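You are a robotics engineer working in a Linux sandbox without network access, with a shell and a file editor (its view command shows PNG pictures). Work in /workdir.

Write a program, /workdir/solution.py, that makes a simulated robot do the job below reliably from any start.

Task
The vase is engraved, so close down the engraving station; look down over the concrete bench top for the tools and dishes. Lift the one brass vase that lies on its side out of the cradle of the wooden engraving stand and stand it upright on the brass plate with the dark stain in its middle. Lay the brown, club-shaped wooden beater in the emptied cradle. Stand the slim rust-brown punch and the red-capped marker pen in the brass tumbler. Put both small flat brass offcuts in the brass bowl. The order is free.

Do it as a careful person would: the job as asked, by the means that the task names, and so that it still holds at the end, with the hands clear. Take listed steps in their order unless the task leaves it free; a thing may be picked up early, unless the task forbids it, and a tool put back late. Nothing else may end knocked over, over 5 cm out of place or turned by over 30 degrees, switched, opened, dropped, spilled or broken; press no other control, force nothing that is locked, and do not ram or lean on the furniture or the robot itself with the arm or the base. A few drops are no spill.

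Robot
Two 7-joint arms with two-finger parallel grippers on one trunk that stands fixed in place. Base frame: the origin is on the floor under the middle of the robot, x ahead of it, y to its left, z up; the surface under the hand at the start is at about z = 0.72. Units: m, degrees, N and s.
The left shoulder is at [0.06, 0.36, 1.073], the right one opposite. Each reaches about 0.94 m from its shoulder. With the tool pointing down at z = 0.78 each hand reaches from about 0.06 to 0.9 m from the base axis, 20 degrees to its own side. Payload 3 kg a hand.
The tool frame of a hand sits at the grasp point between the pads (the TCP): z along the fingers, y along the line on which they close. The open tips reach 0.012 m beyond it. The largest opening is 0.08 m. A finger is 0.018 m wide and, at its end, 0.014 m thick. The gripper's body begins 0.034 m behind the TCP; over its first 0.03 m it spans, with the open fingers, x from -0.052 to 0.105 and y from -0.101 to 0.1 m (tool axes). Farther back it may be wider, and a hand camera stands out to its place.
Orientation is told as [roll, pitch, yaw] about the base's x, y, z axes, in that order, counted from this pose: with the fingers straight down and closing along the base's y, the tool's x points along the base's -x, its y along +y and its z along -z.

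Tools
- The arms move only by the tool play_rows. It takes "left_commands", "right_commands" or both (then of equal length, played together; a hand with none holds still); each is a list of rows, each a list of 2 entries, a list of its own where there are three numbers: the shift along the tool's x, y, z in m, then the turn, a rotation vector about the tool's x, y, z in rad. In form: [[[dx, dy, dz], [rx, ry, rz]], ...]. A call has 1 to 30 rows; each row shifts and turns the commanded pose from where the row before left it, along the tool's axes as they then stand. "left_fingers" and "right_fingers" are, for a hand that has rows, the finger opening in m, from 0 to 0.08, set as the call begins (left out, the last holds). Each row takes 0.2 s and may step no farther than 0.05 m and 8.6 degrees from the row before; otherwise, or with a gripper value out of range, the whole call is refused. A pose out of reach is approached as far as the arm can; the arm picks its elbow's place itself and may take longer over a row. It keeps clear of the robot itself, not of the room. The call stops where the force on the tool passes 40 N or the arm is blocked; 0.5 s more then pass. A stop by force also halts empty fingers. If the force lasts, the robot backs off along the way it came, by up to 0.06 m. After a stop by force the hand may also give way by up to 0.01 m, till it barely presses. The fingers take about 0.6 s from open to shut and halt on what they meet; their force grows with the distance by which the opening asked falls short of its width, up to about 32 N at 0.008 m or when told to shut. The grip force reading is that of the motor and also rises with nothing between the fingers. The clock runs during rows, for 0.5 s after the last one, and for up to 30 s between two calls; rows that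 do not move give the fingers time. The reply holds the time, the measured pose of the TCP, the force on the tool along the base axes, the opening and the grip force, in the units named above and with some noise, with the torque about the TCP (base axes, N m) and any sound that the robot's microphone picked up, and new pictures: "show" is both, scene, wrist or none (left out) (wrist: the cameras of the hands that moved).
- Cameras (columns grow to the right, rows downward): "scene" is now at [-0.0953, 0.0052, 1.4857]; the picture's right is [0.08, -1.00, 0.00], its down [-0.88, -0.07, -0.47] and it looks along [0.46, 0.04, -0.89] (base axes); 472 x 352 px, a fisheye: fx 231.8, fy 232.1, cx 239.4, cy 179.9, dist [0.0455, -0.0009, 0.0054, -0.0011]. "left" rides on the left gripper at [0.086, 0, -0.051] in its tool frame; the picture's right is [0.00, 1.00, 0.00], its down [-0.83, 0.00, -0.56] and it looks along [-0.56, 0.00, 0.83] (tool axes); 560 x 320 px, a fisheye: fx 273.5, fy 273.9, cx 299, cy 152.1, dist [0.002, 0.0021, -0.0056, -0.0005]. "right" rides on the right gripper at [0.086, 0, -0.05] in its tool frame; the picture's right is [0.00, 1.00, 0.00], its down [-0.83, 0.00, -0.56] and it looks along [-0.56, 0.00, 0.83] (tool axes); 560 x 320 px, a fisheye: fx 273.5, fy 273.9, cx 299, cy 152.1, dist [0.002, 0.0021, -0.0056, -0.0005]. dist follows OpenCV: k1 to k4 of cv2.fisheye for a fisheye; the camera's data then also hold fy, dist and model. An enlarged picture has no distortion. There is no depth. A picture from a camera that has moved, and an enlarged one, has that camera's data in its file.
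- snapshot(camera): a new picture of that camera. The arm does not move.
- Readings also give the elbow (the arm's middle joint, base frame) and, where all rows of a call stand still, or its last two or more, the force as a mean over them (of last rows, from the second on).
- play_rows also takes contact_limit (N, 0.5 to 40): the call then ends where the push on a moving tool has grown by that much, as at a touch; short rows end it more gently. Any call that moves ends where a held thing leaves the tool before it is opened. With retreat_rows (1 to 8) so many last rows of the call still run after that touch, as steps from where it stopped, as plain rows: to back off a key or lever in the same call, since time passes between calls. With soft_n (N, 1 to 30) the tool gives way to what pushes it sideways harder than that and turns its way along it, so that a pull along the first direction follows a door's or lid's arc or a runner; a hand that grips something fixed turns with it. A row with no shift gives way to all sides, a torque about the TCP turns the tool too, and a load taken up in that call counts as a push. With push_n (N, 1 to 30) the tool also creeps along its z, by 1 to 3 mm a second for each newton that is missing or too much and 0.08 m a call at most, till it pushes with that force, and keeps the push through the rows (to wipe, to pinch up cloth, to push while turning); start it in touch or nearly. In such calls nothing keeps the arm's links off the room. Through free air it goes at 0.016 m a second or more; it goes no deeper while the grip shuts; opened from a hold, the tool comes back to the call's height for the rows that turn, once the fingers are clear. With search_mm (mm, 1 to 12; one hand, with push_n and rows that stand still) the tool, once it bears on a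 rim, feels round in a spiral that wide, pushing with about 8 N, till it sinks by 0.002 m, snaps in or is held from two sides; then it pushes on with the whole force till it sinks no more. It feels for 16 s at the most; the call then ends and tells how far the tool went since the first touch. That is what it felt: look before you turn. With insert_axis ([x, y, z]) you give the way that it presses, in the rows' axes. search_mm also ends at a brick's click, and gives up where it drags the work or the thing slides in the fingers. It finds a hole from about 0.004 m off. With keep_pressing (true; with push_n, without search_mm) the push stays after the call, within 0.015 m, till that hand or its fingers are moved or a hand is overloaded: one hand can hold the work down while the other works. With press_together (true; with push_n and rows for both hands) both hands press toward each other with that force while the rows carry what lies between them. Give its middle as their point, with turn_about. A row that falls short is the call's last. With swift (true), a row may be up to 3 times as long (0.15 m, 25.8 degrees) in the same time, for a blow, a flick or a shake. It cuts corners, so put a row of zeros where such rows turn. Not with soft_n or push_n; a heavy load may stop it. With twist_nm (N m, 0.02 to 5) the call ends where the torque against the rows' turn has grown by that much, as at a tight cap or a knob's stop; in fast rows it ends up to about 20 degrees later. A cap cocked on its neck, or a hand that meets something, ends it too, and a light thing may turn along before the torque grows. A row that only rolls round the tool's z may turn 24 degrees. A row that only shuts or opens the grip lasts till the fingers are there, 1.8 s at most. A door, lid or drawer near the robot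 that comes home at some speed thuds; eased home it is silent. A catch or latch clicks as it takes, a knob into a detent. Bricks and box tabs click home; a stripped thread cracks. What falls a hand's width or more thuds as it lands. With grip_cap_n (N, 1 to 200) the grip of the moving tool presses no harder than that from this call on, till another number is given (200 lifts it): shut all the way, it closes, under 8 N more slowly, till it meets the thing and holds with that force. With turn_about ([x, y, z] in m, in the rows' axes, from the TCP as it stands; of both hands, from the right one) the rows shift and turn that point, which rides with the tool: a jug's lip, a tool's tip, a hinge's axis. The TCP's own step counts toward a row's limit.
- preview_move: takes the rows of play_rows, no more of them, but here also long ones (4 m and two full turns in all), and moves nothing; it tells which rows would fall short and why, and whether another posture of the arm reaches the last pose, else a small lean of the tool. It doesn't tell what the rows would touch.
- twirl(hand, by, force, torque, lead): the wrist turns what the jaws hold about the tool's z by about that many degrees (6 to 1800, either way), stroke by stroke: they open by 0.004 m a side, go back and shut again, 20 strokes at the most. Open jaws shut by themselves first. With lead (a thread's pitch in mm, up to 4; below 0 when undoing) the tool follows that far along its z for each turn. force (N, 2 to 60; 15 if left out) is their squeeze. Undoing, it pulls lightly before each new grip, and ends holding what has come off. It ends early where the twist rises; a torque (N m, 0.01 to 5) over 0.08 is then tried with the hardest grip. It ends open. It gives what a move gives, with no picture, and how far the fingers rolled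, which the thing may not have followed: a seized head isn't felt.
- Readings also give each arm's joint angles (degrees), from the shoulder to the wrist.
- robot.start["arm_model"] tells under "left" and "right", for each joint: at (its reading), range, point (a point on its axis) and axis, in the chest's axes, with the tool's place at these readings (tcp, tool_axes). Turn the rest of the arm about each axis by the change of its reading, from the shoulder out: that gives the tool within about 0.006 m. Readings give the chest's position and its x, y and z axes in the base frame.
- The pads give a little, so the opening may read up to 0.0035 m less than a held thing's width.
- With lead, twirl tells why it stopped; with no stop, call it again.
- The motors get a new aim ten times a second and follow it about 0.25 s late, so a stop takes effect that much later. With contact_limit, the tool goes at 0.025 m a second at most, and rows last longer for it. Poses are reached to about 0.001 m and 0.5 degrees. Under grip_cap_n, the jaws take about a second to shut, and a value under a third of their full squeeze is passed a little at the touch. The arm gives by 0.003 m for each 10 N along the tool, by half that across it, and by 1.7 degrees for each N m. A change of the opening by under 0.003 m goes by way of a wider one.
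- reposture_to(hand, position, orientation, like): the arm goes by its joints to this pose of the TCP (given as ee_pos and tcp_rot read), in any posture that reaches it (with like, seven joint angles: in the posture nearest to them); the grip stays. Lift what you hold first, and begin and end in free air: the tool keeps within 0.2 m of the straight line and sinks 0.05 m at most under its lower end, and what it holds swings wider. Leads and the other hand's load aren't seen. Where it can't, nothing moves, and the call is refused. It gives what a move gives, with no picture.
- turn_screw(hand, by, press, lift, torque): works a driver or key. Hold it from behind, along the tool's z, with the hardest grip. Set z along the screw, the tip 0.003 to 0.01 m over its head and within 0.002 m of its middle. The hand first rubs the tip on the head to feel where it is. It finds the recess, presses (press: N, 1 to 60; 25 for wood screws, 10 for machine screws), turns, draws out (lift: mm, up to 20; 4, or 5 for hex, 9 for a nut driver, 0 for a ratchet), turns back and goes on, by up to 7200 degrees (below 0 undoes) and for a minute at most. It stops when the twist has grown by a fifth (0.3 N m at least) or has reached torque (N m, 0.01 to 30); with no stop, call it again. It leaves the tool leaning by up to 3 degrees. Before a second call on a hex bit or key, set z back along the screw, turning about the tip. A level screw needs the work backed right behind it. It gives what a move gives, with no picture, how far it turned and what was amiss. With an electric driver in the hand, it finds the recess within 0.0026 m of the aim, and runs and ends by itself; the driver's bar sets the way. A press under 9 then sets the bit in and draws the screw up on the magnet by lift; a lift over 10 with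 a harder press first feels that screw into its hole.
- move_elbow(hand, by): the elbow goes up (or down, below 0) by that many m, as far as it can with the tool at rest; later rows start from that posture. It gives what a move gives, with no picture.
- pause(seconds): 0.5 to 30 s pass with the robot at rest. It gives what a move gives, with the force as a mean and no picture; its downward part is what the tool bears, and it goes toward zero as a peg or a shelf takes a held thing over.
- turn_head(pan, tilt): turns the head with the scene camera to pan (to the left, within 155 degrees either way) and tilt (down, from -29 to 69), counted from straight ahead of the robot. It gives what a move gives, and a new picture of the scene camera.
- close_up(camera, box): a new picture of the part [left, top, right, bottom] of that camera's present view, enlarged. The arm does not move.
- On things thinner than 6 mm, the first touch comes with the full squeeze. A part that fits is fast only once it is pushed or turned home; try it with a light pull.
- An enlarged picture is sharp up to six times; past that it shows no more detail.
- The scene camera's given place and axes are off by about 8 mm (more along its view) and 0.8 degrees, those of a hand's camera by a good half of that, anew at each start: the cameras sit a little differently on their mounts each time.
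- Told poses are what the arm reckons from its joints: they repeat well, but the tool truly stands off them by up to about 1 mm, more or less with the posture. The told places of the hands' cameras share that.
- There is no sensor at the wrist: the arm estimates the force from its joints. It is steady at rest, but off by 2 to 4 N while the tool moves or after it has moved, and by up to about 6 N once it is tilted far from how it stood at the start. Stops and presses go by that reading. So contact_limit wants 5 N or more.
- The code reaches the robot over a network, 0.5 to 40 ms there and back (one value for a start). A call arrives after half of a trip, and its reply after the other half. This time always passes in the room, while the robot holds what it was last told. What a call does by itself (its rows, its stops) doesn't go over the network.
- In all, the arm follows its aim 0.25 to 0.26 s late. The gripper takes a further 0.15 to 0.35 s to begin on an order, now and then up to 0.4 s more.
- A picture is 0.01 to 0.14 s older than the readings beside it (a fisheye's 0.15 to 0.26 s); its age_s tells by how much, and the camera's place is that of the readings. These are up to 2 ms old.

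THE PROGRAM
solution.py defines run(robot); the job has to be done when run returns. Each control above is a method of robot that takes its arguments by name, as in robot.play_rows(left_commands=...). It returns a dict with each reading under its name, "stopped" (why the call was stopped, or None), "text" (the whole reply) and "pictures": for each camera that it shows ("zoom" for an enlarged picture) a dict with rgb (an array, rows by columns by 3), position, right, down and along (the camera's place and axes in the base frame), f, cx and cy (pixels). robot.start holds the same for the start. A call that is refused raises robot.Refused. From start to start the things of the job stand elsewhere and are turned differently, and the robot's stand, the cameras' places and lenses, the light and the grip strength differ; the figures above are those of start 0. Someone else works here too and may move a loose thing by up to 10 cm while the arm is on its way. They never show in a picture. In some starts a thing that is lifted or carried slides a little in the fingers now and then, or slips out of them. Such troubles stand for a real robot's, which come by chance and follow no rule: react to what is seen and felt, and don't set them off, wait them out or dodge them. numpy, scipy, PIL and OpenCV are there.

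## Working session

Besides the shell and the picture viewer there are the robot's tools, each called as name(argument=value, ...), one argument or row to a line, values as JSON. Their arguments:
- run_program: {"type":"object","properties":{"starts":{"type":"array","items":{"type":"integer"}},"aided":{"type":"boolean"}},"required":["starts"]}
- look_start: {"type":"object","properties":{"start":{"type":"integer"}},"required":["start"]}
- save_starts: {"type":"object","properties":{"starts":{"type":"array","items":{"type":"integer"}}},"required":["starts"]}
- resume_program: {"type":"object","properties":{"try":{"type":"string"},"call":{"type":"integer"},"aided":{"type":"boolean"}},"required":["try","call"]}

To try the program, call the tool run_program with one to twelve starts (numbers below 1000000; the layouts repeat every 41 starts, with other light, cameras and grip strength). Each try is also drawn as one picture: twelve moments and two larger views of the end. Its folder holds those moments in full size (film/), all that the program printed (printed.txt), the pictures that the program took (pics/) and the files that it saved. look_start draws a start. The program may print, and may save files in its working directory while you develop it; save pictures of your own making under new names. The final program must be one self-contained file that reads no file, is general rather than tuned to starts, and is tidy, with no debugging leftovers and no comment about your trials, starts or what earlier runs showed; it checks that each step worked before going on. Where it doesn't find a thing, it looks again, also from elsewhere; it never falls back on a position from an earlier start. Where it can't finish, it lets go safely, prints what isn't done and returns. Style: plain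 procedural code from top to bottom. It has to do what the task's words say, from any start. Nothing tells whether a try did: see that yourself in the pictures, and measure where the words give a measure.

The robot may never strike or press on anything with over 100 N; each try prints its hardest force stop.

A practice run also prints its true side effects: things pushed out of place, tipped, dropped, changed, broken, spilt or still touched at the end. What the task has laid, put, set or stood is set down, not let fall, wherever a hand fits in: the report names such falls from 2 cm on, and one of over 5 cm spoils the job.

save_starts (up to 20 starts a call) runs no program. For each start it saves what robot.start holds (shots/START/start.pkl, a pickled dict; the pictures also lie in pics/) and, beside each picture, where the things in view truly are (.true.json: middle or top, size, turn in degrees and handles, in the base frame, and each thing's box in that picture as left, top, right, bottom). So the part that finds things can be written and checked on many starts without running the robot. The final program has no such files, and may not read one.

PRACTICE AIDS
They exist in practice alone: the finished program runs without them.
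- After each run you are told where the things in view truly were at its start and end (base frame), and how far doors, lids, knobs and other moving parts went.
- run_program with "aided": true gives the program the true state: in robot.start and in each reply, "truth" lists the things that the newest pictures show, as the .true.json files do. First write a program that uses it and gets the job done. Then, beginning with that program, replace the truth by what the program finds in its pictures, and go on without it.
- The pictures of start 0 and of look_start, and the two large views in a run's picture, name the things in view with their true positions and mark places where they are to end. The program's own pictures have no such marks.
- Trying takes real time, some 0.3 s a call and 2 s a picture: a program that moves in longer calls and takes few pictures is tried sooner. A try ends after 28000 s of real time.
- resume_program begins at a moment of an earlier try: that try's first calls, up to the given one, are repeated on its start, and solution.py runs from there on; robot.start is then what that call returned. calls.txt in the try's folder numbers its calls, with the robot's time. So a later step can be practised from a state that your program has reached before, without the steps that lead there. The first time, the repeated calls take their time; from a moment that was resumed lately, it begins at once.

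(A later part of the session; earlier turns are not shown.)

```bash
cd /workdir && cat src/4_find.py
```

```text
# ------------------------------------------------------ the things' shapes

def circle(count):
    around = np.linspace(0, 2 * np.pi, count, endpoint=False)
    return np.c_[np.cos(around), np.sin(around)]


def spindle(*sections):
    """A round thing along its x axis, from (x, radius, colour up to the next section) in mm."""
    rings = np.array([np.c_[np.full(24, x), r * circle(24)] for x, r, _ in sections]) / 1000
    return [(rings[i:i + 2], sections[i][2]) for i in range(len(rings) - 1)]


def dish(*sections):
    """A brass dish from (depth under the rim, radius) in mm."""
    rings = np.array([np.c_[r * circle(64), np.full(64, -depth)] for depth, r in sections]) / 1000
    return [(rings[i:i + 2], 'brass') for i in range(len(rings) - 1)]


STRIP = [(grid([-0.025, 0.025], [-0.008, 0.008], [-0.006, 0.002]).reshape(2, 4, 3), 'brass')]

# Each thing: its pieces (pairs of rings), the height of its origin over the bench when it lies there,
# and after how many degrees it looks the same.
SHAPES = {
    'plate': (dish((0, 99), (3, 99), (20, 76)), 0.020, 0),
    'bowl': (dish((0, 57), (15, 54), (30, 47), (42, 37), (50, 26)), 0.050, 0),
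    'tumbler': (dish((0, 37), (95, 28)), 0.095, 0),
    'pen': (spindle((-67.5, 8.3, 'red'), (-59, 8.3, 'white'), (21, 9, 'red'), (63, 9, 'red'), (67.5, 6, '')),
            0.009, 360),
    'beater': (spindle((-125, 18, 'wood'), (0, 18, 'wood'), (40, 15.5, 'wood'), (118, 14.5, 'wood'), (125, 8, '')),
               0.016, 360),
    'punch': (spindle((-57.5, 5, 'dark'), (25, 5, 'dark'), (49, 2.7, ''), (57.5, 1.5, '')), 0.005, 360),
    'first offcut': (STRIP, 0.006, 180),
    'second offcut': (STRIP, 0.006, 180),
    'vase': (spindle(*[(x, r, 'brass') for x, r in (
        (-151, 34), (-135, 20), (-115, 15), (-88, 13), (-68, 17), (-48, 14.5), (-30, 16.5), (0, 22.5), (40, 37),
        (65, 41), (88, 37), (118, 25), (140, 33), (151, 37))]), 0.039, 360),
}

# The stand and what stands by it, as boxes: x and y from the cradle's middle along the stand's sides, z from the floor.
FIXTURES = [
    ((-0.228, -0.135, 0.935), (0.24, 0.13, 1.005)),   # the stand's board
    ((-0.165, -0.105, 1.0), (0.22, 0.11, 1.03)),      # its rails
    ((-0.145, -0.095, 0.72), (0.2, 0.09, 0.94)),      # its leg
    ((-0.165, -0.125, 0.72), (0.2, 0.12, 0.755)),     # its foot
    ((-0.47, 0.32, 0.72), (-0.21, 0.44, 0.75)),       # the slipper
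    ((-0.39, 0.35, 0.72), (-0.23, 0.44, 0.77)),       # its straps
    ((-0.41, 0.46, 0.72), (0.05, 0.62, 1.09)),        # the finished vases
    ((-0.14, 0.42, 0.72), (0.0, 0.5, 0.85)),
    ((-0.52, 0.6, 0.72), (0.05, 0.86, 1.13)),
]
LARGE = ('vase', 'beater', 'plate', 'bowl', 'tumbler')
CRADLE_SKEW = 13
CRADLED = 1.067   # the height of the vase's axis in the cradle


def rings_of(name):
    """A thing's surface as rings of points, a few millimetres apart."""
    return np.vstack([np.linspace(a, b, int(np.linalg.norm(a[0] - b[0]) / 0.005) + 2) for (a, b), _ in SHAPES[name][0]])


def heading(axes):
    return np.degrees(np.arctan2(axes[1, 0], axes[0, 0]))


def surfaces(but):
    """Points on each body whose place is known, but for one thing."""
    clouds = [np.vstack(rings_of(name)) @ axes.T + centre
              for name, (centre, axes) in things.items() if name in SHAPES and name != but]
    if 'cradle' in things:
        stand = turned('z', heading(things['cradle'][1]) - CRADLE_SKEW)
        clouds += [box_points(*box, 0.012) @ stand.T + things['cradle'][0] * [1, 1, 0] for box in FIXTURES]
    return clouds


# ------------------------------------------------------------ finding things

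def ramp(x, low, high):
    return np.clip((x - low) / (high - low), 0, 1)


def colour_map(colour, colours, camera, step):
    """How well each cell fits a colour, judged against the concrete as this camera shows it."""
    relative = colours - concrete[camera]
    light, red, yellow = relative.mean(2), relative[..., 0] - relative[..., 1], relative[..., 1] - relative[..., 2]
    if colour == 'brass':
        glint = ramp(colours[..., 1], np.log(235), np.log(260))
        return np.maximum(ramp(yellow - np.maximum(red - 0.1, 0), 0.08, 0.24), 0.8 * glint)
    if colour == 'red':
        return ramp(red, 0.4, 0.8)
    if colour == 'wood':
        return ramp(red, 0.04, 0.15) * ramp(yellow - red, 0.2, 0.05) * ramp(red, 0.8, 0.55)
    disc = cv2.getStructuringElement(cv2.MORPH_ELLIPSE, (int(0.014 / step) * 2 + 1,) * 2)
    if colour == 'white':
        return ramp(cv2.morphologyEx(relative[..., 2].copy(), cv2.MORPH_TOPHAT, disc), 0.15, 0.45)
    return ramp(cv2.morphologyEx(light, cv2.MORPH_BLACKHAT, disc), 0.3, 0.7) * ramp(yellow, 0.4, 0.2)


def edge_field(image):
    """Edges as complex numbers: the squared gradient, so that their sign does not matter."""
    gradient = cv2.Sobel(image, cv2.CV_32F, 1, 0, scale=1 / 8) + 1j * cv2.Sobel(image, cv2.CV_32F, 0, 1, scale=1 / 8)
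    return (np.atleast_3d(gradient) ** 2).sum(2)


def edge_map(colours, sharpness):
    """A picture's edges, with strong ones all of about size 1."""
    smooth = blur(colours, sharpness)
    edges = edge_field(smooth + 1.5 * (smooth - smooth.mean(2, keepdims=True)))
    return edges / (np.abs(edges) + (0.07 / sharpness) ** 2)


def outline(name, angle, eye, step):
    """Masks of a thing, by colour, as an eye sees it against the level plane through its origin."""
    pieces = [(np.vstack(rings) @ turned('z', angle).T, colour) for rings, colour in SHAPES[name][0]]
    pieces = [(eye + (points - eye) * eye[2] / (eye[2] - points[:, 2:]), colour) for points, colour in pieces]
    half = np.ceil((np.abs(np.vstack([points for points, _ in pieces])[:, :2]).max(0) + 0.012) / step).astype(int)
    masks = {}
    for points, colour in pieces:
        mask = masks.setdefault(colour, np.zeros((2 * half[::-1] + 1) * 4, np.uint8))
        corners = np.round(((points[:, :2] / step + half) * 4 + 1.5) * 16).astype(np.int32)
        cv2.fillConvexPoly(mask, cv2.convexHull(corners), 255, shift=4)
    return {colour: cv2.resize(mask, 2 * half + 1, interpolation=cv2.INTER_AREA).astype(np.float32) / 255
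            for colour, mask in masks.items()}


def masked(views, name, height):
    """The views without the other known bodies, as far as these come up to about a height."""
    clouds = [cloud[::3] for cloud in surfaces(name) if cloud[:, 2].max() > height - 0.012]
    views = [dict(view, free=view['free'].copy()) for view in views]
    for view, cloud in itertools.product(views, clouds):
        eye, axes = camera_frame(view)
        ahead = cloud[unit(cloud - eye) @ axes[2] > 0.3]
        if len(ahead):
            hull = cv2.convexHull(project(view, ahead).astype(np.int32))
            cv2.fillConvexPoly(view['free'], hull, 0)
            cv2.polylines(view['free'], [hull], True, 0, int(0.008 * view['f'] / np.linalg.norm(ahead.mean(0) - eye)) + 1)
    return views


def correlate(image, kernel):
    return cv2.filter2D(np.float32(image), -1, np.float32(kernel), borderType=cv2.BORDER_CONSTANT)


def match(name, views, origin, half, step, angles):
    """How well the thing's outline and colours fit the views, for each angle and place on a level plane."""
    extent = max(np.abs(rings[..., :2]).max() for rings, _ in SHAPES[name][0])
    border = round((extent + 0.035) / step)
    points = plane_points(origin, [h + border * step for h in half], step)
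    inner = np.s_[border:-border, border:-border]
    total = np.zeros((len(angles),) + points[inner].shape[:2], np.float32)
    shown = np.zeros_like(total)
    for view in views:
        colours, seen = rectify(view, points)
        eye = camera_frame(view)[0] - origin
        if (seen[inner].mean() < 0.02 and seen.mean() < 0.1) or unit(eye)[2] < 0.25:
            continue
        sharpness = max(0.8, 0.7 * np.linalg.norm(eye) / view['f'] / step)
        edges = seen * edge_map(colours, sharpness)
        maps = {}
        for k, angle in enumerate(angles):
            masks = outline(name, angle, eye if max(half) < 0.2 else 9 * UP, step)
            whole = np.minimum(sum(masks.values()), 1)
            rim = edge_field(blur(whole, 0.6))
            rim /= np.sqrt(np.abs(rim)) + 1e-6
            rim /= np.abs(rim).sum()
            around = ramp(blur(whole, 0.004 / step), 0.02, 0.1) * (cv2.dilate(whole, None) < 0.1)
            fit = correlate(edges.real, rim.real) + correlate(edges.imag, rim.imag)
            masks.pop('', None)
            for colour, mask in masks.items():
                if colour not in maps:
                    maps[colour] = seen * colour_map(colour, colours, view['camera'], step)
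                fit += correlate(maps[colour], mask / mask.sum() - around / around.sum()) / len(masks)
            share = correlate(seen, np.abs(rim))[inner]
            weight = 1 if name in LARGE else ramp(share, 0.5, 0.9)
            total[k] += weight * fit[inner] / 2
            shown[k] += weight * share
    return total / np.maximum(shown + 0.05, 0.6), shown, points[inner]


def refine(name, views, origin, angle):
    """The best fit close to a rough one: its score, its place, its angle, and how many whole views it rests on."""
    angles = angle + np.arange(-6.0, 7, 2) if SHAPES[name][2] else np.zeros(1)
    step = 0.0015 if name in LARGE else 0.001
    scores, shown, points = match(name, views, origin, (0.012, 0.012), step, angles)
    best = np.unravel_index(scores.argmax(), scores.shape)
    shift = np.zeros(3)
    for i, size in enumerate(scores.shape):
        if 0 < best[i] < size - 1:
            shift[i] = crest(*scores[best[:i] + (slice(best[i] - 1, best[i] + 2),) + best[i + 1:]])
    return scores[best], points[best[1:]] + step * shift[::-1] * [1, 1, 0], angles[best[0]] + 2 * shift[0], shown[best]


def search(name, views, origin, half, more_views=()):
    """The best fit of a thing in a part of a level plane. More views help to judge the likeliest places."""
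    angles = np.arange(0, SHAPES[name][2] or 1, 6 if name in LARGE else 10)
    views, more_views = (masked(some, name, origin[2]) for some in (views, more_views))
    scores, _, points = match(name, views, origin, half, 0.004 if name in LARGE else 0.0025, angles)
    fits, least = [], 0.65 * scores.max()
    while not fits or (len(fits) < 5 and scores.max() > least):
        k, row, column = np.unravel_index(scores.argmax(), scores.shape)
        fits.append(refine(name, views + more_views, points[row, column], angles[k]))
        alike = np.abs(wrap(angles - angles[k], SHAPES[name][2] or 360)) < 90
        scores[alike[:, None, None] & (np.linalg.norm(points - points[row, column], axis=2) < 0.03)] = -1
    return max(fits, key=lambda fit: fit[0])


def contour(name, centres, axes, eye):
    """Points round the outline of a round thing in many poses, with their radii, colours and whether they exist."""
    pieces = SHAPES[name][0]
    knots, radii = np.array([rings[0, 0, :2] for rings, _ in pieces] + [pieces[-1][0][1, 0, :2]]).T
    x = np.linspace(knots[0], knots[-1], 24)
    r = np.interp(x, knots, radii)
    along = axes[:, None, :, 0]
    spine = centres[:, None] + x[:, None] * along
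    axial = ((eye - spine) * along).sum(2)
    radial = eye - spine - axial[..., None] * along
    cosine = (r + np.gradient(r, x) * axial) / np.linalg.norm(radial, axis=2)
    side = np.arccos(np.clip(cosine, -1, 1))
    front = np.linspace(side[:, -1], 2 * np.pi * (axial[:, -1] > 0) - side[:, -1], 9, axis=1)[:, 1:-1]
    back = np.linspace(2 * np.pi * (axial[:, 0] < 0) - side[:, 0], side[:, 0], 9, axis=1)[:, 1:-1]
    around = np.hstack([side, front, -side[:, ::-1], back])[..., None]
    i = np.r_[0:24, [23] * 7, 23:-1:-1, [0] * 7]
    facing = unit(radial)[:, i]
    points = spine[:, i] + r[i, None] * (np.cos(around) * facing + np.sin(around) * np.cross(along, facing))
    colours = np.array([colour for _, colour in pieces])[np.searchsorted(knots[1:-1], x[i])]
    return points, r[i], colours, (np.abs(cosine[:, i]) < 1) | (i % 23 == 0)


def sample(image, pixels):
    """A picture's values at pixels given as complex numbers; nothing outside it."""
    return cv2.remap(image, np.float32(pixels.real), np.float32(pixels.imag), cv2.INTER_LINEAR)


def likeness(name, layers, centres, axes, lowest):
    """How well a round thing's outline and colours fit the views, in many poses; and on how many whole views."""
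    total, shown = 0, 0
    for view, edges, maps in layers:
        eye = camera_frame(view)[0]
        points, radii, colours, real = contour(name, centres, axes, eye)
        pixels = project(view, points) @ [1, 1j]
        outward = 1j * np.exp(1j * np.angle(np.roll(pixels, -1, 1) - np.roll(pixels, 1, 1)))
        metre = outward * view['f'] / np.linalg.norm(points - eye, axis=2)
        fit = (sample(edges, pixels) @ [1, -1j] * outward ** 2).real
        for colour, image in maps.items():
            inside, outside = pixels - metre * np.minimum(0.6 * radii, 0.008), pixels + metre * 0.004
            fit += (sample(image, inside) - sample(image, outside)) * (colours == colour)
        seen = real * (points[..., 2] > lowest) * sample(view['free'], pixels)
        total, shown = total + (fit * seen).mean(1) / 2, shown + seen.mean(1)
    return total / np.maximum(shown + 0.05, 0.6), shown


def fit_pose(name, views, pose_of, spread, doubt, lowest=0):
    """The changes, each within its spread, for which pose_of gives the pose that fits the views best.

    Doubt is the score that a change by a whole spread has to gain. Also given: the score, and the views it rests on."""
    spread, layers = np.array(spread), []
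    for view in views:
        step = np.linalg.norm(pose_of(0 * spread[None])[0] - view['position']) / view['f']
        edges = edge_map(view['log'], max(1, 0.001 / step))
        maps = {colour: np.float32(colour_map(colour, blur(view['log'], 0.8), view['camera'], step))
                for colour in {colour for _, colour in SHAPES[name][0]} - {''}}
        layers.append((view, np.float32(np.dstack([edges.real, edges.imag])), maps))
    changes = dice.uniform(-1, 1, (24000, len(spread))) * dice.choice([0.2, 0.5, 1, 1], (24000, 1))
    for size in (0.12, 0.08, 0.05, 0.03, 0.015, 0):
        scores, shown = likeness(name, layers, *pose_of(changes * spread), lowest)
        best = np.argsort(doubt * np.linalg.norm(changes, axis=1) - scores)[:50]
        if not size:
            return changes[best[0]] * spread, scores[best[0]], shown[best[0]]
        steps = size * dice.normal(size=(40, 50, len(spread))) * (np.arange(40) > 0)[:, None, None]
        changes = np.clip(changes[best] + steps, -1, 1).reshape(-1, len(spread))


def learn_concrete(views):
    """Note the bench's colour in each camera."""
    points = plane_points(np.array([0.45, 0, BENCH]), (0.15, 0.4), 0.005)
    for camera in {view['camera'] for view in views}:
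        shown = [rectify(view, points) for view in views if view['camera'] == camera]
        concrete[camera] = np.median(np.vstack([colours[seen] for colours, seen in shown]), 0)
```

```bash
cd /workdir && cat src/5_plan.py
```

```text
# ------------------------------------------------------------------ planning

CELL, ROOM_CORNER, ROOM_CELLS = 0.0125, np.array([-0.35, -1.0, 0.7]), np.array([120, 176, 72])

GOALS = {'first offcut': 'bowl', 'second offcut': 'bowl', 'punch': 'tumbler', 'pen': 'tumbler', 'vase': 'plate',
         'beater': 'cradle'}

# For each thing, in m: the opening to come with, its width in the fingers, how high over it the hand comes and
# leaves, and how high over its goal.
SIZES = {'first offcut': (0.038, 0.016, 0.1, 0.07), 'second offcut': (0.038, 0.016, 0.1, 0.07),
         'punch': (0.03, 0.01, 0.1, 0.115), 'pen': (0.04, 0.018, 0.1, 0.14),
         'vase': (0.06, 0.033, 0.08, 0.05), 'beater': (0.06, 0.034, 0.1, 0.05)}

# Ways to grip: from where to where along the axis (mm), the least and most lean of the fingers toward +x,
# how far askew they may come, and an extra cost.
OFFCUT_GRIPS = [(-6, 6, -15, 15, 0, 0), (-15, 15, -35, 35, 0, 0.7), (-12, 12, -35, 35, 28, 1.5)]
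GRIPS = {'first offcut': OFFCUT_GRIPS, 'second offcut': OFFCUT_GRIPS,
         'punch': [(-49, -45, 15, 30, 0, 0), (-50, -42, 5, 42, 0, 0.7)],
         'pen': [(-56, -48, 15, 35, 0, 0), (48, 54, -35, -15, 0, 0),
                 (-58, -44, 5, 45, 0, 0.7), (44, 56, -45, -5, 0, 0.7)],
         'vase': [(-43, -43, 25, 25, 0, 0)],
         'beater': [(-35, 15, -28, 28, 0, 0), (-65, 45, -30, 30, 0, 1)]}
SHIFT_GRIPS = {'punch': [(-25, 15, -20, 20, 0, 0), (-50, 26, -42, 42, 0, 1)],
               'pen': [(-25, 25, -20, 20, 0, 0), (-58, 56, -45, 45, 0, 1)],
               'beater': [(-35, 15, -28, 28, 0, 0), (-100, 80, -35, 35, 0, 2)]}
VASE_SAG = np.array([0.002, 0.006, -3.5])
NO_WAY = 20
LEVERS = np.radians([0.55, 0.55, 0.45, 0.45, 0.25, 0.3, 0.16])   # about how far a degree of each joint moves the hand


def surroundings(hand, but=None):
    """All that this arm has to keep clear of, with the other one at rest: a search tree and a coarse distance map."""
    head = np.c_[grid([-0.12], [0], np.arange(0.8, 1.55, 0.07)), np.full(11, 0.08)]
    balls = np.vstack([head, column_balls(hand)] + [rests[other]['balls'] for other in SIDE if other != hand])
    shell = unit(box_points([-1, -1, -1], [1, 1, 1], 0.7))
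    cloud = np.vstack(surfaces(but) + list(balls[:, None, :3] + balls[:, None, 3:] * shell))
    empty = np.ones(ROOM_CELLS, bool)
    empty[cells_of(cloud)] = False
    return cKDTree(cloud, balanced_tree=False, compact_nodes=False), distance_transform_edt(empty, CELL)


def cells_of(points):
    return tuple(np.moveaxis(np.clip(((points - ROOM_CORNER) / CELL).astype(int), 0, ROOM_CELLS - 1), -1, 0))


def strain(share):
    """The cost of having only this share of the room that is wanted."""
    return 1 / np.clip(share, 0.04, 1) - 1 + 20 * np.maximum(0.04 - share, 0)


def crowding(room, balls, tcp):
    """The cost of sets of balls for coming near to anything; the farther from the TCP, the more room they want."""
    reach = np.linalg.norm(balls[..., :3] - tcp[..., None, :], axis=-1)
    wanted = np.minimum(0.006 + 0.18 * reach, 0.04)
    tree, coarse = room
    gap = coarse[cells_of(balls[..., :3])]
    near = gap - balls[..., 3] < np.minimum(wanted, 0.02) + CELL
    gap[near] = tree.query(balls[near][:, :3])[0]
    gap = np.minimum(gap, np.where(reach < 0.05, 1, balls[..., 2] - BENCH)) - balls[..., 3]
    return strain((gap / wanted).min(-1))


def hand_cost(room, p, R, opening):
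    return crowding(room, placed(hand_balls(opening), p, R), p)


def arm_cost(room, hand, q):
    """The cost of postures for coming near a joint's limit or the full stretch, and for crowding the links."""
    low, high = arms[hand]['range'].T
    limits = strain(np.minimum(np.minimum(q - low, high - q).min(-1) / 22, (q[..., 3] - 29) / 16))
    rows = q.reshape(-1, 7)
    return limits + crowding(room, link_balls(hand, rows)[:, 2:], forward(hand, rows)[0]).reshape(q.shape[:-1])


def held(holds, p, R):
    """Centre and axes of a thing in the hand. A hold is its centre's x and z and its pitch, in the tool's frame."""
    return p + holds[..., :1] * R[..., 0] + holds[..., 1:2] * R[..., 2], R @ tool_axes(0, holds[..., 2] + 90)


def load_costs(room, name, hold, p, R):
    """The cost of a held thing for crowding or swinging over, and that for the harm it would do if it fell."""
    rings = rings_of(name)[::3]
    middles = rings.mean(1)
    centre, axes = held(hold, p, R)
    balls = placed(np.c_[middles, np.linalg.norm(rings[:, 0] - middles, axis=1)], centre, axes)
    cost = crowding(room, balls, p)
    if name == 'vase':
        pitch = np.degrees(np.arctan2(R[..., 2, 0], -R[..., 2, 2]))
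        cost += np.maximum(np.abs(pitch + 20) - 52, 0) / 3
    harm = 6 * np.maximum(centre[..., 2] - 0.83, 0) + 40 * np.maximum(bench_edge() + 0.08 - centre[..., 0], 0)
    for dish in {'tumbler', 'bowl'} & set(things):
        harm += 1.5 * ramp(np.linalg.norm(balls[..., :2] - things[dish][0][:2], axis=-1).min(-1), 0.12, 0.05)
    return cost, harm


def bench_edge():
    return things['cradle'][0][0] - 0.59


def cheapest(count, cost, *arrays):
    """The rows of least cost, of the cost and of each array."""
    order = np.argsort(cost, kind='stable')[:count]
    return [array[order] for array in (cost, *arrays)]


def raised(poses, height):
    return poses + np.multiply.outer(height, [0, 0, 1, 0, 0])


def backed(poses, distance):
    """Poses drawn back along the fingers."""
    return np.concatenate([poses[..., :3] - distance * frames(poses)[1][..., 2], poses[..., 3:]], -1)


def grip_poses(name, grips):
    """Poses and holds for grips of a lying thing: place along it, lean, skew, and the camera's side (1 for +x)."""
    along, lean, skew, side = grips.T
    centre, axes = things[name]
    p = centre + np.multiply.outer(along, axes[:, 0])
    if name != 'vase':
        tips = 0.012 * np.cos(np.radians(lean)) + 0.009 * np.abs(np.sin(np.radians(lean)))
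        p[:, 2] += np.maximum(0.004, 0.0006 + tips - 0.8 * SHAPES[name][1])
    poses = np.c_[p, heading(axes) + 90 * (1 + side), side * (lean + np.degrees(np.arcsin(axes[2, 0])))]
    offset = np.einsum('ni,nij->nj', centre - p, frames(poses)[1])
    poses[:, 3] += skew
    return poses, np.c_[offset[:, ::2], side * (90 - lean)]


def goal_poses(name, spot, holds, draws):
    """Poses that set a held thing down on a spot or else at its goal. Draws, from -1 to 1, settle what is free."""
    goal = GOALS[name]
    centre, axes = spot or things[goal]
    floor = centre * [1, 1, 0] + BENCH * UP
    yaw, end = 180 * draws[:, 0], np.zeros(len(draws))
    ahead = np.c_[np.cos(np.radians(yaw)), np.sin(np.radians(yaw)), end]
    level = wrap(90 - holds[:, 2], 180)
    if spot:
        yaw, pitch, point = heading(axes) + 180 * (holds[:, 2] > 0), level, centre + 0.001 * UP
    elif goal == 'cradle':
        yaw, pitch = heading(axes) + 180 * (yaw > 0), level - np.sign(yaw) * (8 + 3 * draws[:, 1])
        point = floor + 0.342 * UP - 0.025 * np.abs(draws[:, 2:]) * axes[:, 0]
    elif goal == 'bowl':
        pitch = level + 25 * draws[:, 1]
        pile = 0.008 * sum(GOALS[other] == goal for other in done)
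        point = floor + (0.016 + np.maximum(pile + 0.008 * np.abs(draws[:, 1:2]), 0.012 * np.abs(draws[:, 2:]))) * UP
    else:
        sense = np.sign(holds[:, 0] * np.sin(np.radians(holds[:, 2])) + holds[:, 1] * np.cos(np.radians(holds[:, 2])))
        end = sense * SHAPES[name][0][-1][0][1, 0, 0]
        pitch, point = wrap(90 * (1 - sense) - holds[:, 2]), floor + (0.004 if goal == 'plate' else 0.008) * UP
        other = {'pen': 'punch', 'punch': 'pen'}.get(name)
        if other in done:
            aside = unit((centre - things[other][0]) * [1, 1, 0])
            pitch, point = pitch + 7 * ahead @ aside, point + 0.012 * aside
        elif other:
            pitch, point = pitch - 13 * np.sign(pitch), point - 0.004 * np.sign(pitch)[:, None] * ahead
    poses = np.c_[np.zeros((len(draws), 3)), yaw, pitch]
    middle, axes = held(holds, *frames(poses))
    poses[:, :3] = point - middle - end[:, None] * axes[..., 0]
    return poses


def approaches(room, hand, paths, opening, cost, count):
    """Postures from which rows can follow paths of poses: the costs, postures and row numbers of the best."""
    cost = cost + hand_cost(room, *frames(paths), opening).max(1)
    cost, index = cheapest(len(cost) * 2 // 3, cost, np.arange(len(cost)))
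    q, miss = solve(hand, paths[index, 0])
    course, worst = follow(hand, q, paths[index, 1:])
    cost += 3000 * np.maximum(miss, worst) + arm_cost(room, hand, np.concatenate([q[:, None], course], 1)).max(1)
    cost += strain(25 / np.abs(course[:, -1] - q).max(1).clip(1))
    return cheapest(count, cost, q, index)


def route_costs(room, hand, corners, count, opening, load):
    """Courses of so many evenly spaced postures through sets of corners, with their whole costs and their dangers."""
    sweeps = np.linalg.norm(np.diff(corners, axis=1, prepend=corners[:, :1]) * LEVERS, axis=2).cumsum(1)
    along = np.linspace(0, sweeps[:, -1], count).T
    rows = np.vstack([np.transpose([np.interp(at, sweep, angles) for angles in route.T])
                      for at, sweep, route in zip(along, sweeps, corners)])
    if load and load[0] in ('vase', 'beater'):
        rows = levelled(hand, rows)
    p, R, _, _ = forward(hand, rows)
    cost, harm = load_costs(room, *load, p, R) if load else (0 * p[:, 2], ramp(p[:, 2], 0.92, 0.8))
    costs = np.reshape([arm_cost(room, hand, rows), hand_cost(room, p, R, opening), cost], (3, -1, count))
    unavoidable = np.maximum(costs[..., :1] * ramp(along, 0.2, 0.08), costs[..., -1:] * ramp(along[:, ::-1], 0.2, 0.08))
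    courses = rows.reshape(-1, count, 7)
    steps = np.linalg.norm(np.diff(courses, axis=1) * LEVERS, axis=2)
    danger = (costs - unavoidable).max(2).sum(0) + strain(3 * steps.mean(1) / steps.max(1).clip(1e-6))
    return danger + steps.sum(1) * (0.5 + (0.2 * costs.sum(0) + 0.5 * harm.reshape(-1, count)).mean(1)), danger, courses


def plan_route(room, hand, start, end, opening, load=None, enough=0.6):
    """A course of postures from start to end, after its cost and its danger; a load is (name, hold)."""
    corners = np.linspace(start, end, 5)
    p, R, _, _ = forward(hand, corners[1:4])
    lift = nudge(hand, corners[1:4], p + 0.01 * UP, R, np.zeros((3, 7)))[0] - corners[1:4]
    corners = corners[None]
    for spread in (20, 20, 15, 15, 10, 10, 8, 6, 5, 4, 3, 0):
        cost, danger, courses = route_costs(room, hand, corners, 140, opening, load)
        cost, danger, courses, corners = cheapest(5, cost, danger, courses, corners)
        if danger[0] < enough or not spread:
            return cost[0], danger[0], courses[0]
        trials = corners[np.arange(140) % len(corners)]
        noise = dice.normal(size=(140, 4, 8)) * dice.uniform(0, spread, (140, 1, 1))
        noise = noise[:, :3] * 0.7 + noise[:, 3:] * 0.7
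        trials[:, 1:4] += noise[..., :7] * dice.uniform(0, 1, (140, 1, 1)) + noise[..., 7:] * lift.clip(-3, 3)
        corners = np.vstack([corners, cheapest(7, route_costs(room, hand, trials, 32, opening, load)[0], trials)[1]])


def plan_goal(room, hand, name, spot, cost, q, holds, thorough=False):
    """The best way to set a thing down from any of some postures: (cost, which posture, draws, course)."""
    _, width, _, drop = SIZES[name]
    which, draws = np.arange(2400) % len(q), dice.uniform(-1, 1, (2400, 3))
    poses = goal_poses(name, spot, holds[which], draws)
    paths = np.stack([raised(poses, drop), raised(poses, drop / 2), poses, backed(poses, 0.07)], 1)
    cost = cost[which] + 0.4 * np.abs(draws[:, 1:]).sum(1) * (GOALS[name] in ('bowl', 'cradle'))
    cost, ends, index = approaches(room, hand, paths, width + 0.014, cost, 300)
    least = cost + 0.8 * np.linalg.norm((ends - q[which[index]]) * LEVERS, axis=1)
    best = np.inf, 0, None, None
    for least, cost, end, i in zip(*cheapest(6 if thorough else 3, least, cost, ends, index)):
        if least + (0 if thorough else 1.5) < min(best[0], NO_WAY):
            way, _, course = plan_route(room, hand, q[which[i]], end, width, (name, holds[which[i]]), 0 if thorough else 1)
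            best = min(best, (cost + way, which[i], draws[i], course), key=lambda plan: plan[0])
    return best


def plan_job(name, spot=None):
    """The best way to take a thing so that it can be set down on the spot or else at its goal."""
    opening, _, rise, _ = SIZES[name]
    ways = SHIFT_GRIPS.get(name, GRIPS[name]) if spot else GRIPS[name]
    ways = np.array(ways, float)[np.arange(1800) % len(ways)].T
    side = np.ones(1800) if name == 'vase' else dice.choice([-1.0, 1.0], 1800)
    grips = np.c_[dice.uniform(*ways[:2]) / 1000, dice.uniform(*ways[2:4]), dice.uniform(-ways[4], ways[4]), side]
    poses, holds = grip_poses(name, grips)
    paths = np.stack([raised(poses, rise), raised(poses, rise / 2), poses], 1)
    plan = dict(cost=np.inf)
    for hand in SIDE:
        room = surroundings(hand, but=name)
        cost = ways[5] + NO_WAY * (name == 'beater') * (poses[:, 4] < -18)
        cost, q, index = approaches(room, hand, paths, opening, cost, 1200)
        usable = cost < min(cost[0] + 6, NO_WAY)
        if usable.any():
            total, best, _, _ = plan_goal(room, hand, name, spot, cost[usable], q[usable], holds[index[usable]])
            if total < plan['cost']:
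                plan = dict(cost=total, name=name, spot=spot, hand=hand, posture=q[best], grip=grips[index[best]])
    return plan


def cheaper(plan, other):
    return other if other['cost'] < plan['cost'] else plan


def free_spots(name):
    """Some places on the bench, near a thing and clear of all else, where it could lie."""
    coarse = surroundings('left', but=name)[1]
    places = things['cradle'][0] * [1, 1, 0] + dice.uniform([-0.53, -0.45, 0], [-0.22, 0.24, 0], (1500, 3))
    places[:, 2] = BENCH + SHAPES[name][1]
    axes = turned('z', dice.uniform(-180, 180, (1500, 1)))
    ends = places[:, None] + np.linspace(-1, 1, 5)[:, None] * axes[:, None, :, 0] * rings_of(name)[-1, 0, 0]
    cost = strain(coarse[cells_of(ends)].min(1) / 0.06) + strain(coarse[cells_of(ends + 0.1 * UP)].min(1) / 0.14)
    cost += 2 * np.linalg.norm(places - things[name][0], axis=1) + np.abs(places[:, 1]) + dice.uniform(0, 0.7, 1500)
    cost += 30 * np.maximum(bench_edge() + 0.04 - ends[..., 0].min(1), 0)
    return list(zip(*cheapest(10, cost, places, axes)[1:]))


def plan_shift(name):
    """The best way to lay a thing on a free spot from which its goal can be reached, costed with that second move."""
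    lying, best = things[name], dict(cost=np.inf)
    for tried, spot in enumerate(free_spots(name)):
        things[name] = spot
        onward = plan_job(name)['cost']
        things[name] = lying
        if onward < min(NO_WAY, best['cost']):
            plan = plan_job(name, spot)
            best = cheaper(best, dict(plan, cost=plan['cost'] + onward - 1))
        if best['cost'] < 4 + tried:
            break
    return best


def choose(names):
    """The next move: the first easy one in the order given, or else the least hard."""
    best = dict(cost=np.inf)
    for name in names:
        best = cheaper(best, plan_job(name))
        if best['cost'] > 6.5:
            best = cheaper(best, plan_shift(name))
        if best['cost'] < 9:
            break
    return best
```

```bash
cd /workdir && cat src/6_move.py src/7_look.py
```

```text
# -------------------------------------------------------------------- moving

def call(control, **arguments):
    """Use one of the robot's controls and keep its readings."""
    reply = control(**arguments)
    now.update(reply)
    return reply


def over(target, height):
    return target[0] + height * UP, target[1]


def behind(target, distance):
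    return target[0] - distance * target[1][:, 2], target[1]


def rows_to(hand, target, count):
    """So many equal rows from where the tool is to a target, which is a place and axes."""
    (p, R), (goal, goal_axes) = pose(hand), target
    turn = Rotation.from_matrix(R.T @ goal_axes).as_rotvec() / count
    return [[((goal - p) @ R @ Rotation.from_rotvec(i * turn).as_matrix() / count).tolist(), turn.tolist()]
            for i in range(count)]


def apart(hand, target):
    """How far the tool is from a pose, in metres and degrees."""
    (p, R), (goal, goal_axes) = pose(hand), target
    return np.linalg.norm(goal - p), np.degrees(Rotation.from_matrix(R.T @ goal_axes).magnitude())


def glide(robot, hand, target, step=0.015, **options):
    """Move straight to a pose; tell why the move was stopped, if it was."""
    way, turn = apart(hand, target)
    rows = rows_to(hand, target, int(max(way / step, turn / 5)) + 1)
    for first in range(0, len(rows), 30):
        if call(robot.play_rows, **{hand + '_commands': rows[first:first + 30]}, **options)['stopped']:
            break
    return now['stopped']


def reach(robot, hand, target, **options):
    """Move straight to a pose through free air."""
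    stopped = glide(robot, hand, target, **options)
    if stopped or apart(hand, target)[0] > 0.008:
        raise RuntimeError(stopped or f'the {hand} arm fell short')


def set_fingers(robot, hand, opening, rows=5):
    call(robot.play_rows, **{hand + '_commands': [[[0, 0, 0], [0, 0, 0]]] * rows, hand + '_fingers': opening})


def travel(robot, hand, course):
    """Take an arm along a course of postures, in hops that are nearly straight for both joints and tool."""
    p, R, _, _ = forward(hand, course)
    first, most = 0, len(course)
    while first < len(course) - 1:
        last = first + 1
        for end in range(first + 2, min(first + most + 1, len(course))):
            line, chord = (np.linspace(some[first], some[end], end - first + 1) for some in (course, p))
            astray = np.linalg.norm((line - course[first:end + 1]) * LEVERS, axis=1).max()
            if astray > 0.012 or np.abs(chord - p[first:end + 1]).max() > 0.04:
                break
            last = end
        orientation = Rotation.from_matrix(R[last] @ tool_axes(0, 0)).as_euler('xyz', degrees=True)
        try:
            call(robot.reposture_to, hand=hand, position=p[last].tolist(), orientation=orientation.tolist(),
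                 like=course[last].tolist())
        except robot.Refused:
            if last - first > 6:
                most = (last - first) // 2
                continue
            reach(robot, hand, (p[last], R[last]))
        if now['stopped'] or np.abs(joints(hand) - course[last]).max() > 20:
            raise RuntimeError(now['stopped'] or f'the {hand} arm left its course')
        first = last


def go_to(robot, hand, posture):
    """Take an empty hand to a posture."""
    if np.abs(joints(hand) - posture).max() < 5:
        return
    room = surroundings(hand)
    for most in (2, 4, 7, 10):
        _, danger, course = plan_route(room, hand, joints(hand), posture, now[hand + '_width'])
        if danger < most:
            return travel(robot, hand, course)
    raise RuntimeError(f'there is no free way for the {hand} arm')


def park(robot, but=None):
    for hand in rests:
        if hand != but:
            go_to(robot, hand, rests[hand]['posture'])


def move_both(robot, left_pose):
    """Take the left hand to a pose high over the bench, and the right hand to its mirror image."""
    targets = {hand: frames(np.multiply(left_pose, [1, side, 1, side, 1])) for hand, side in SIDE.items()}
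    count = int(max(np.max(np.divide(apart(hand, targets[hand]), (0.03, 6))) for hand in SIDE)) + 1
    rows = {hand: rows_to(hand, targets[hand], count) + [[[0, 0, 0], [0, 0, 0]]] * 2 for hand in SIDE}
    for first in range(0, count + 2, 30):
        call(robot.play_rows, **{hand + '_commands': rows[hand][first:first + 30] for hand in SIDE})


# ------------------------------------------------------------------- looking

# Poses of the left hand, mirrored for the right one: to look over the bench, and to rest and watch from the side.
VIEWPOINTS = [[0.45, 0.3, 1.22, 0, 34], [0.5, 0.2, 1.3, -15, 5], [0.55, 0.48, 1.25, -30, 25]]
REST = [0.33, 0.62, 1.25, -72, -3]
# The least score that counts as having found a thing; they are looked for in this order.
SURE = {'vase': 0.33, 'plate': 0.45, 'bowl': 0.6, 'tumbler': 0.55, 'beater': 0.48, 'pen': 0.52,
        'first offcut': 0.45, 'second offcut': 0.45, 'punch': 0.62}


def note_lens(camera, picture):
    """Keep a camera's data; for a hand's camera, in the frame of its tool."""
    p, R = pose(camera) if camera in SIDE else (np.zeros(3), np.eye(3))
    lenses[camera] = dict(picture, camera=camera, position=(picture['position'] - p) @ R,
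                          **{axis: picture[axis] @ R for axis in ('right', 'down', 'along')})


def zoom(robot, camera, box):
    return make_view(call(robot.close_up, camera=camera, box=[int(edge) for edge in box])['pictures']['zoom'], camera)


def look(robot, point, radius, cameras=CAMERAS):
    """Views of what is around a point, from each camera that faces it."""
    call(robot.pause, seconds=0.5)
    views = []
    for camera in cameras:
        lens = lenses[camera]
        p, R = pose(camera) if camera in SIDE else (np.zeros(3), np.eye(3))
        sight = dict(lens, position=p + R @ lens['position'],
                     **{axis: R @ lens[axis] for axis in ('right', 'down', 'along')})
        size = np.array(lens['rgb'].shape[1::-1])
        middle, half = project(sight, point), lens['f'] * radius / np.linalg.norm(point - sight['position'])
        if (middle < -half / 2).any() or (middle > size + half / 2).any():
            continue
        if half > 130:
            views.append(make_view(call(robot.snapshot, camera=camera)['pictures'][camera], camera))
        else:
            middle = np.clip(middle, half, size - half)
            views.append(zoom(robot, camera, [*(middle - half), *(middle + half)]))
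    return views


def locate(name, views, origin, half, more_views=()):
    """Look for a thing on a level plane and note where it is; what is in it goes along. Tell whether it was found."""
    score, place, angle, shown = search(name, views, origin, half, more_views)
    if score < SURE[name] + 0.06 * (name in done) or shown < 0.7:
        return False
    for other in done:
        if GOALS[other] == name:
            things[other] = things[other][0] + place - things[name][0], things[other][1]
    things[name] = place, turned('z', angle)
    return True


def relocate(name, views, shift, turn, lowest=0):
    """Look for a round thing close to its noted pose, and note the one that fits. Tell whether it was found."""
    centre, axes = things[name]

    def pose_of(changes):
        return centre + changes[:, :3], axes @ turned('yz', changes[:, 3:])

    change, score, _ = fit_pose(name, views, pose_of, [shift] * 3 + [turn] * 2, 0.05, lowest)
    if score > 0.3:
        things[name] = tuple(part[0] for part in pose_of(change[None]))
    return score > 0.3


def locate_in_cradle(views):
    """Look for the vase at the cradle's height, lying with its foot away from the robot. The cradle is under it."""
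    fits = []
    for y in np.arange(-0.3, 0.6, 0.2):
        (x, dy, angle), score, _ = fit_pose('vase', views, lambda changes: (
            [0.82, y, CRADLED] + changes * [1, 1, 0], turned('z', changes[:, 2:])), (0.14, 0.13, 40), 0)
        fits.append((score, [0.82 + x, y + dy, CRADLED], angle))
    score, place, angle = max(fits)
    if score > SURE['vase']:
        things['vase'] = np.array(place), turned('z', angle)
        things.setdefault('cradle', things['vase'])
    return score > SURE['vase']


def in_place(name, views):
    """Tell whether a thing is seen at its goal, about as it was left there."""
    goal = GOALS[name]
    if goal == 'bowl':
        return refine(name, views, things[name][0], heading(things[name][1]))[0] > 0.11
    if not relocate(name, views, 0.025, 18, BENCH + 0.075 * (goal == 'tumbler')):
        return False
    centre, axes = things[name]
    off, upright = np.linalg.norm((centre - things[goal][0])[:2]), abs(axes[2, 0])
    return off < 0.07 and upright < 0.4 if goal == 'cradle' else off < 0.04 and upright > (0.98 if goal == 'plate' else 0.8)


def survey(robot, viewpoint):
    """Look over the bench with both hands and the head, and find all things; the hands end at rest."""
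    cradle_area = np.array([0.82, 0.12, CRADLED]), 0.33
    raised_views = look(robot, *cradle_area, SIDE)
    move_both(robot, viewpoint)
    views = [zoom(robot, hand, [149, 2, 449, 302]) for hand in SIDE]
    move_both(robot, REST)
    rests.update({hand: dict(posture=joints(hand), balls=body_balls(hand)) for hand in SIDE})
    side_views = [zoom(robot, hand, [189, 22, 409, 242]) for hand in SIDE]
    note_lens('scene', call(robot.turn_head, pan=0, tilt=48)['pictures']['scene'])
    views.append(zoom(robot, 'scene', [139, 70, 339, 270]))
    raised_views += look(robot, *cradle_area, ['scene'])
    calibrate(views + side_views)
    learn_concrete(views + side_views)
    for name in SURE:
        if name in ('vase', 'beater') and name in done:
            if in_place(name, raised_views + (views + side_views) * (name == 'vase')):
                continue
            unsure.add(name)
        elif name == 'vase' and locate_in_cradle(raised_views):
            continue
        if locate(name, views, np.array([0.5, 0, BENCH + SHAPES[name][1]]), (0.34, 0.72), side_views) and name in done:
            done.remove(name)


def look_around(robot, hand, point, but=None):
    """Look at a place close to a hand and find the loose things there anew. Give the views and what was found."""
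    views = look(robot, point, 0.2)
    if len(ties) < 70:
        calibrate([view for view in views if view['camera'] == hand])
    near = [name for name in SURE if name in things and name not in done + [but]
            and np.linalg.norm(things[name][0] - point) < 0.28]
    found = [name for name in near if (name == 'vase' and relocate(name, views, 0.02, 10))
             or locate(name, views, things[name][0], (0.125, 0.125))]
    return views, found


def slid(hold, changes):
    """Holds after the thing has slid along and across its axis and then turned about the TCP."""
    along, across, turn = changes.T
    centre = (hold[0] + 1j * hold[1] + (along + 1j * across) * 1j * np.exp(-1j * np.radians(hold[2])))
    centre = centre * np.exp(-1j * np.radians(turn))
    return np.c_[centre.real, centre.imag, hold[2] + turn]


def measure_hold(name, hand, hold, views):
    """How a round thing sits in the fingers now."""
    change, score, _ = fit_pose(name, views, lambda changes: held(slid(hold, changes), *pose(hand)), (0.04, 0.016, 40), 0.25)
    return slid(hold, change[None])[0] if score > 0.3 else hold
```

```bash
cd /workdir && cat src/8_job.py dev/log1.py
```

```text
# ------------------------------------------------------------------- the job

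def gripped(name, hand):
    width = SIZES[name][1]
    return 0.5 * width < now[hand + '_width'] < width + 0.012 and now[hand + '_grip_force'] > 5


def check_grip(name, hand):
    if not gripped(name, hand):
        raise RuntimeError(f'the {name} is not in the fingers')


def take(robot, plan):
    """Look at a thing from close by, grip it and lift it. Give its hold, or None if the plan no longer fits."""
    name, hand = plan['name'], plan['hand']
    opening, _, rise, _ = SIZES[name]
    cost = hand_cost(surroundings(hand, but=name), *frames(grip_poses(name, plan['grip'][None])[0][0]), opening)
    set_fingers(robot, hand, opening, rows=1)
    go_to(robot, hand, plan['posture'])
    if name not in look_around(robot, hand, things[name][0])[1]:
        raise RuntimeError(f'the {name} is not where it was')
    poses, holds = grip_poses(name, plan['grip'][None])
    target = frames(poses[0])
    way, turn = apart(hand, over(target, rise))
    if way > 0.02 or turn > 12 or hand_cost(surroundings(hand, but=name), *target, opening) > 2 * cost + 2:
        return None
    reach(robot, hand, over(target, rise * 0.8))
    try:
        if not glide(robot, hand, over(target, 0.008), contact_limit=8):
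            glide(robot, hand, target, step=0.0016, contact_limit=8)
        if apart(hand, target)[0] > 0.006:
            raise RuntimeError(f'the hand did not get down to the {name}')
        set_fingers(robot, hand, 0, rows=6)
        for height, step in ((0.015, 0.005), (rise, 0.015)):
            check_grip(name, hand)
            reach(robot, hand, over(target, height), step=step)
        check_grip(name, hand)
    except RuntimeError:
        if gripped(name, hand):
            glide(robot, hand, target, contact_limit=8)
        set_fingers(robot, hand, opening)
        glide(robot, hand, over(target, rise), contact_limit=10)
        raise
    return holds[0] + VASE_SAG * (name == 'vase')


def let_go(robot, name, hand):
    """Open the fingers just enough, and draw back along them."""
    width = SIZES[name][1]
    set_fingers(robot, hand, width + (0.024 if width > 0.03 else 0.011))
    reach(robot, hand, behind(pose(hand), 0.07), step=0.01)


def set_down(robot, name, hand, hold, spot):
    """Carry a thing over a spot or else its goal, look at both, and lower it till it touches. Tell whether it rests.

    The hold is kept up to date in place."""
    _, width, _, drop = SIZES[name]
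    goal = GOALS[name]
    room = surroundings(hand, but=name)
    cost, _, draws, course = plan_goal(room, hand, name, spot, np.zeros(1), joints(hand)[None], hold[None], thorough=True)
    if cost > NO_WAY:
        return False
    travel(robot, hand, course)
    check_grip(name, hand)
    things[name] = held(hold, *pose(hand))
    views, found = look_around(robot, hand, (things[name][0] + (spot or things[goal])[0]) / 2, but=name)
    if goal != 'bowl':
        hold[:] = measure_hold(name, hand, hold, views)
    target = frames(goal_poses(name, spot, hold[None], draws[None])[0])
    way, turn = apart(hand, over(target, drop))
    if way > 0.03 or turn > 15 or hand_cost(surroundings(hand, but=name), *target, width + 0.014) > NO_WAY:
        return False
    if not spot and goal not in found + ['cradle']:
        return False
    reach(robot, hand, over(target, drop))
    if not glide(robot, hand, over(target, 0.012), contact_limit=6):
        glide(robot, hand, over(target, 0 if goal == 'bowl' and not spot else -0.015), step=0.0012, contact_limit=5)
    if gripped(name, hand) and pose(hand)[0][2] < target[0][2] + 0.02:
        return True
    set_fingers(robot, hand, 0 if gripped(name, hand) else width + 0.014, rows=3)
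    reach(robot, hand, over(target, drop))
    return False


def carry_out(robot, plan):
    """Make one move and check it. A thing that cannot be brought to its goal is laid on a free spot."""
    name, hand, spot = plan['name'], plan['hand'], plan['spot']
    park(robot, but=hand)
    hold = take(robot, plan)
    if hold is None:
        return
    for attempt in range(9):
        try:
            if set_down(robot, name, hand, hold, spot):
                break
        except RuntimeError as trouble:
            print(trouble)
        if not gripped(name, hand):
            del things[name]
            raise RuntimeError(f'the {name} slipped out of the fingers')
        if attempt >= 3:
            spot = free_spots(name)[attempt - 3]
    else:
        p, R = pose(hand)
        glide(robot, hand, (np.array([p[0], p[1], BENCH]), R), contact_limit=6)
        things[name] = held(hold, *pose(hand))
        let_go(robot, name, hand)
        raise RuntimeError(f'the {name} was lowered where the hand stood')
    things[name] = held(hold, *pose(hand))
    let_go(robot, name, hand)
    if spot:
        things[name] = things[name][0] * [1, 1, 0] + spot[0] * UP, turned('z', heading(things[name][1]))
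        return
    if GOALS[name] == 'bowl':
        things[name][0][2] = BENCH + 0.015 + 0.007 * sum(GOALS[other] == 'bowl' for other in done)
    done.append(name)
    if not in_place(name, look(robot, things[name][0], 0.2)):
        unsure.add(name)
        raise RuntimeError(f'the {name} is not seen in its place')


def work(robot):
    """Move one thing after another; look over the bench at first, after each mishap, and at the end."""
    tries = dict.fromkeys(GOALS, 0)
    looks, fresh = 0, False
    while True:
        looked_enough = looks >= len(VIEWPOINTS)
        plan = dict(cost=np.inf)
        if 'cradle' in things and (looked_enough or set(SHAPES) <= set(things)):
            plan = choose([name for name, goal in GOALS.items() if name not in done and tries[name] < 8
                           and name in things and goal in things and (name != 'beater' or 'vase' in done)])
        if plan['cost'] < NO_WAY:
            tries[plan['name']] += 1
            fresh = False
            try:
                carry_out(robot, plan)
                continue
            except RuntimeError as trouble:
                print(trouble)
                looks = 0
        elif fresh and (looked_enough or len(done) == len(GOALS)):
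            return
        park(robot)
        survey(robot, VIEWPOINTS[looks % len(VIEWPOINTS) if len(done) < len(GOALS) else 0])
        looks, fresh = looks + 1, True


def run(robot):
    now.update(robot.start)
    read_arms(robot.start)
    for hand in SIDE:
        note_lens(hand, robot.start['pictures'][hand])
    try:
        work(robot)
    except (RuntimeError, robot.Refused) as trouble:
        print(trouble)
    for name, goal in GOALS.items():
        if name not in done:
            print(f'Not done: the {name} is not in its place, the {goal}.')
        elif name in unsure:
            print(f'Not sure: the {name} was let go at the {goal} but is not seen there.')


# ---- dev: logging only (truth is printed, never used)
import pickle, time, traceback
KEYS={'unfinished brass vase':'vase','tarnished brass plate':'plate','wooden beater':'beater','marker pen':'pen','brass tumbler':'tumbler','engraving punch':'punch','brass bowl':'bowl','stand cradle':'cradle'}
TRUE={}; LOG=[]; _call=call; _print=print; WATCH={}
def say(*a): _print('%.0f'%now['t'],*[np.round(x,3).tolist() if isinstance(x,(np.ndarray,float)) else x for x in a],flush=True)
def print(*a): say('!!',*[str(x)[:110] for x in a])
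def call(control,**a):
    try: r=_call(control,**a)
    except Exception as e:
        say('REFUSED',str(e)[:40]); raise
    seen={}
    for t in r.get('truth') or []:
        k=KEYS.get(t['name'])
        if t['name']=='brass offcut': k='first offcut' if t['size'][0]>0.05 else 'second offcut'
        if k: seen[k]=t
    for k,t in seen.items():
        if k in TRUE and k not in WATCH.get('free',()) and 'centre' in t:
            d=np.subtract(t['centre'],TRUE[k]['centre'])
            if np.linalg.norm(d)>0.008 and k not in done: say('TRUE MOVE',k,d,t['tilt'])
    TRUE.update(seen)
    LOG.append(('call',a,{k:v for k,v in r.items() if k not in('text','truth')},seen))
    if r['stopped'] and 'as much as was asked' not in r['stopped']: say('STOP',r['stopped'][:90])
    return r
def mark(*a): LOG.append(('mark',a,dict(things),list(done)))
def tr(n):
    ks=[k for k in TRUE if k==n or ('offcut' in k and 'offcut' in n)]
    return min((TRUE[k] for k in ks),key=lambda t:np.linalg.norm(np.subtract(t.get('centre',t.get('top')),things[n][0])),default=None)
def off(n):
    t=tr(n)
    return 0 if t is None else np.linalg.norm(np.subtract(t.get('centre',t.get('top')),things[n][0])[:2])*1000
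def wrap_(f,before=None,after=None):
    def g(*a,**k):
        if before: before(*a,**k)
        r=f(*a,**k)
        if after: after(r,*a,**k)
        return r
    return g
def a_survey(r,robot,v):
    mark('end'); say('survey',' '.join('%s:%.0f'%(n[:4],off(n)) for n in things),'MISSING' if set(SHAPES)-set(things) else '',*(set(SHAPES)-set(things)),*unsure)
survey=wrap_(survey,lambda *a:mark('survey'),a_survey)
def a_around(r,robot,hand,point,but=None):
    mark('end'); bad=['%s:%.0f'%(n,off(n)) for n in things if n not in done and n!=but and off(n)>6]
    if bad: say('OFF',*bad)
    if but and GOALS[but] not in r[1]+['cradle'] and not WATCH['spot']: say('goal unseen',but)
look_around=wrap_(look_around,lambda robot,hand,point,but=None:mark('goal' if but else 'around',WATCH['name'],hand,WATCH.get('hold'),WATCH.get('spot')),a_around)
def b_carry(robot,plan):
    WATCH.update(name=plan['name'],free=[k for k in TRUE if k==plan['name'] or ('offcut' in k and 'offcut' in plan['name'])],spot=plan['spot'])
    say('>',plan['name'],plan['hand'],'SPOT' if plan['spot'] else '','%.1f'%plan['cost'],(plan['grip']*[1000,1,1,1]).round().astype(int),'real %.0f'%(time.time()-WATCH['t0']))
carry_out=wrap_(carry_out,b_carry)
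set_down=wrap_(set_down,lambda robot,name,hand,hold,spot:WATCH.update(hold=hold.copy(),spot=spot),lambda r,robot,name,*a:r or say('again',name))
def a_hold(r,name,hand,hold,views):
    t=tr(name)
    if t:
        e0,e1=[np.linalg.norm(held(h,*pose(hand))[0]-t['centre'])*1000 for h in(hold,r)]
        if max(e0,e1)>5: say('hold',name,'%.0f->%.0f'%(e0,e1),'dp %.0f'%(r[2]-hold[2]),now[hand+'_width'])
measure_hold=wrap_(measure_hold,None,a_hold)
_in_place=in_place
def in_place(name,views):
    r=_in_place(name,views); t=tr(name)
    if not r or off(name)>8: say('in_place',name,r,'%.0f'%off(name),t and (t['centre'],t['tilt']))
    return r
let_go=wrap_(let_go,None,lambda r,robot,name,hand:mark('after',name))
_run=run
def run(robot):
    WATCH['t0']=time.time()
    try: _run(robot)
    except Exception: _print(traceback.format_exc()[-900:])
    finally:
        mark('end'); pickle.dump((robot.start,LOG),open('log.pkl','wb')); say('real %.0f'%(time.time()-WATCH['t0']),len(done))
```

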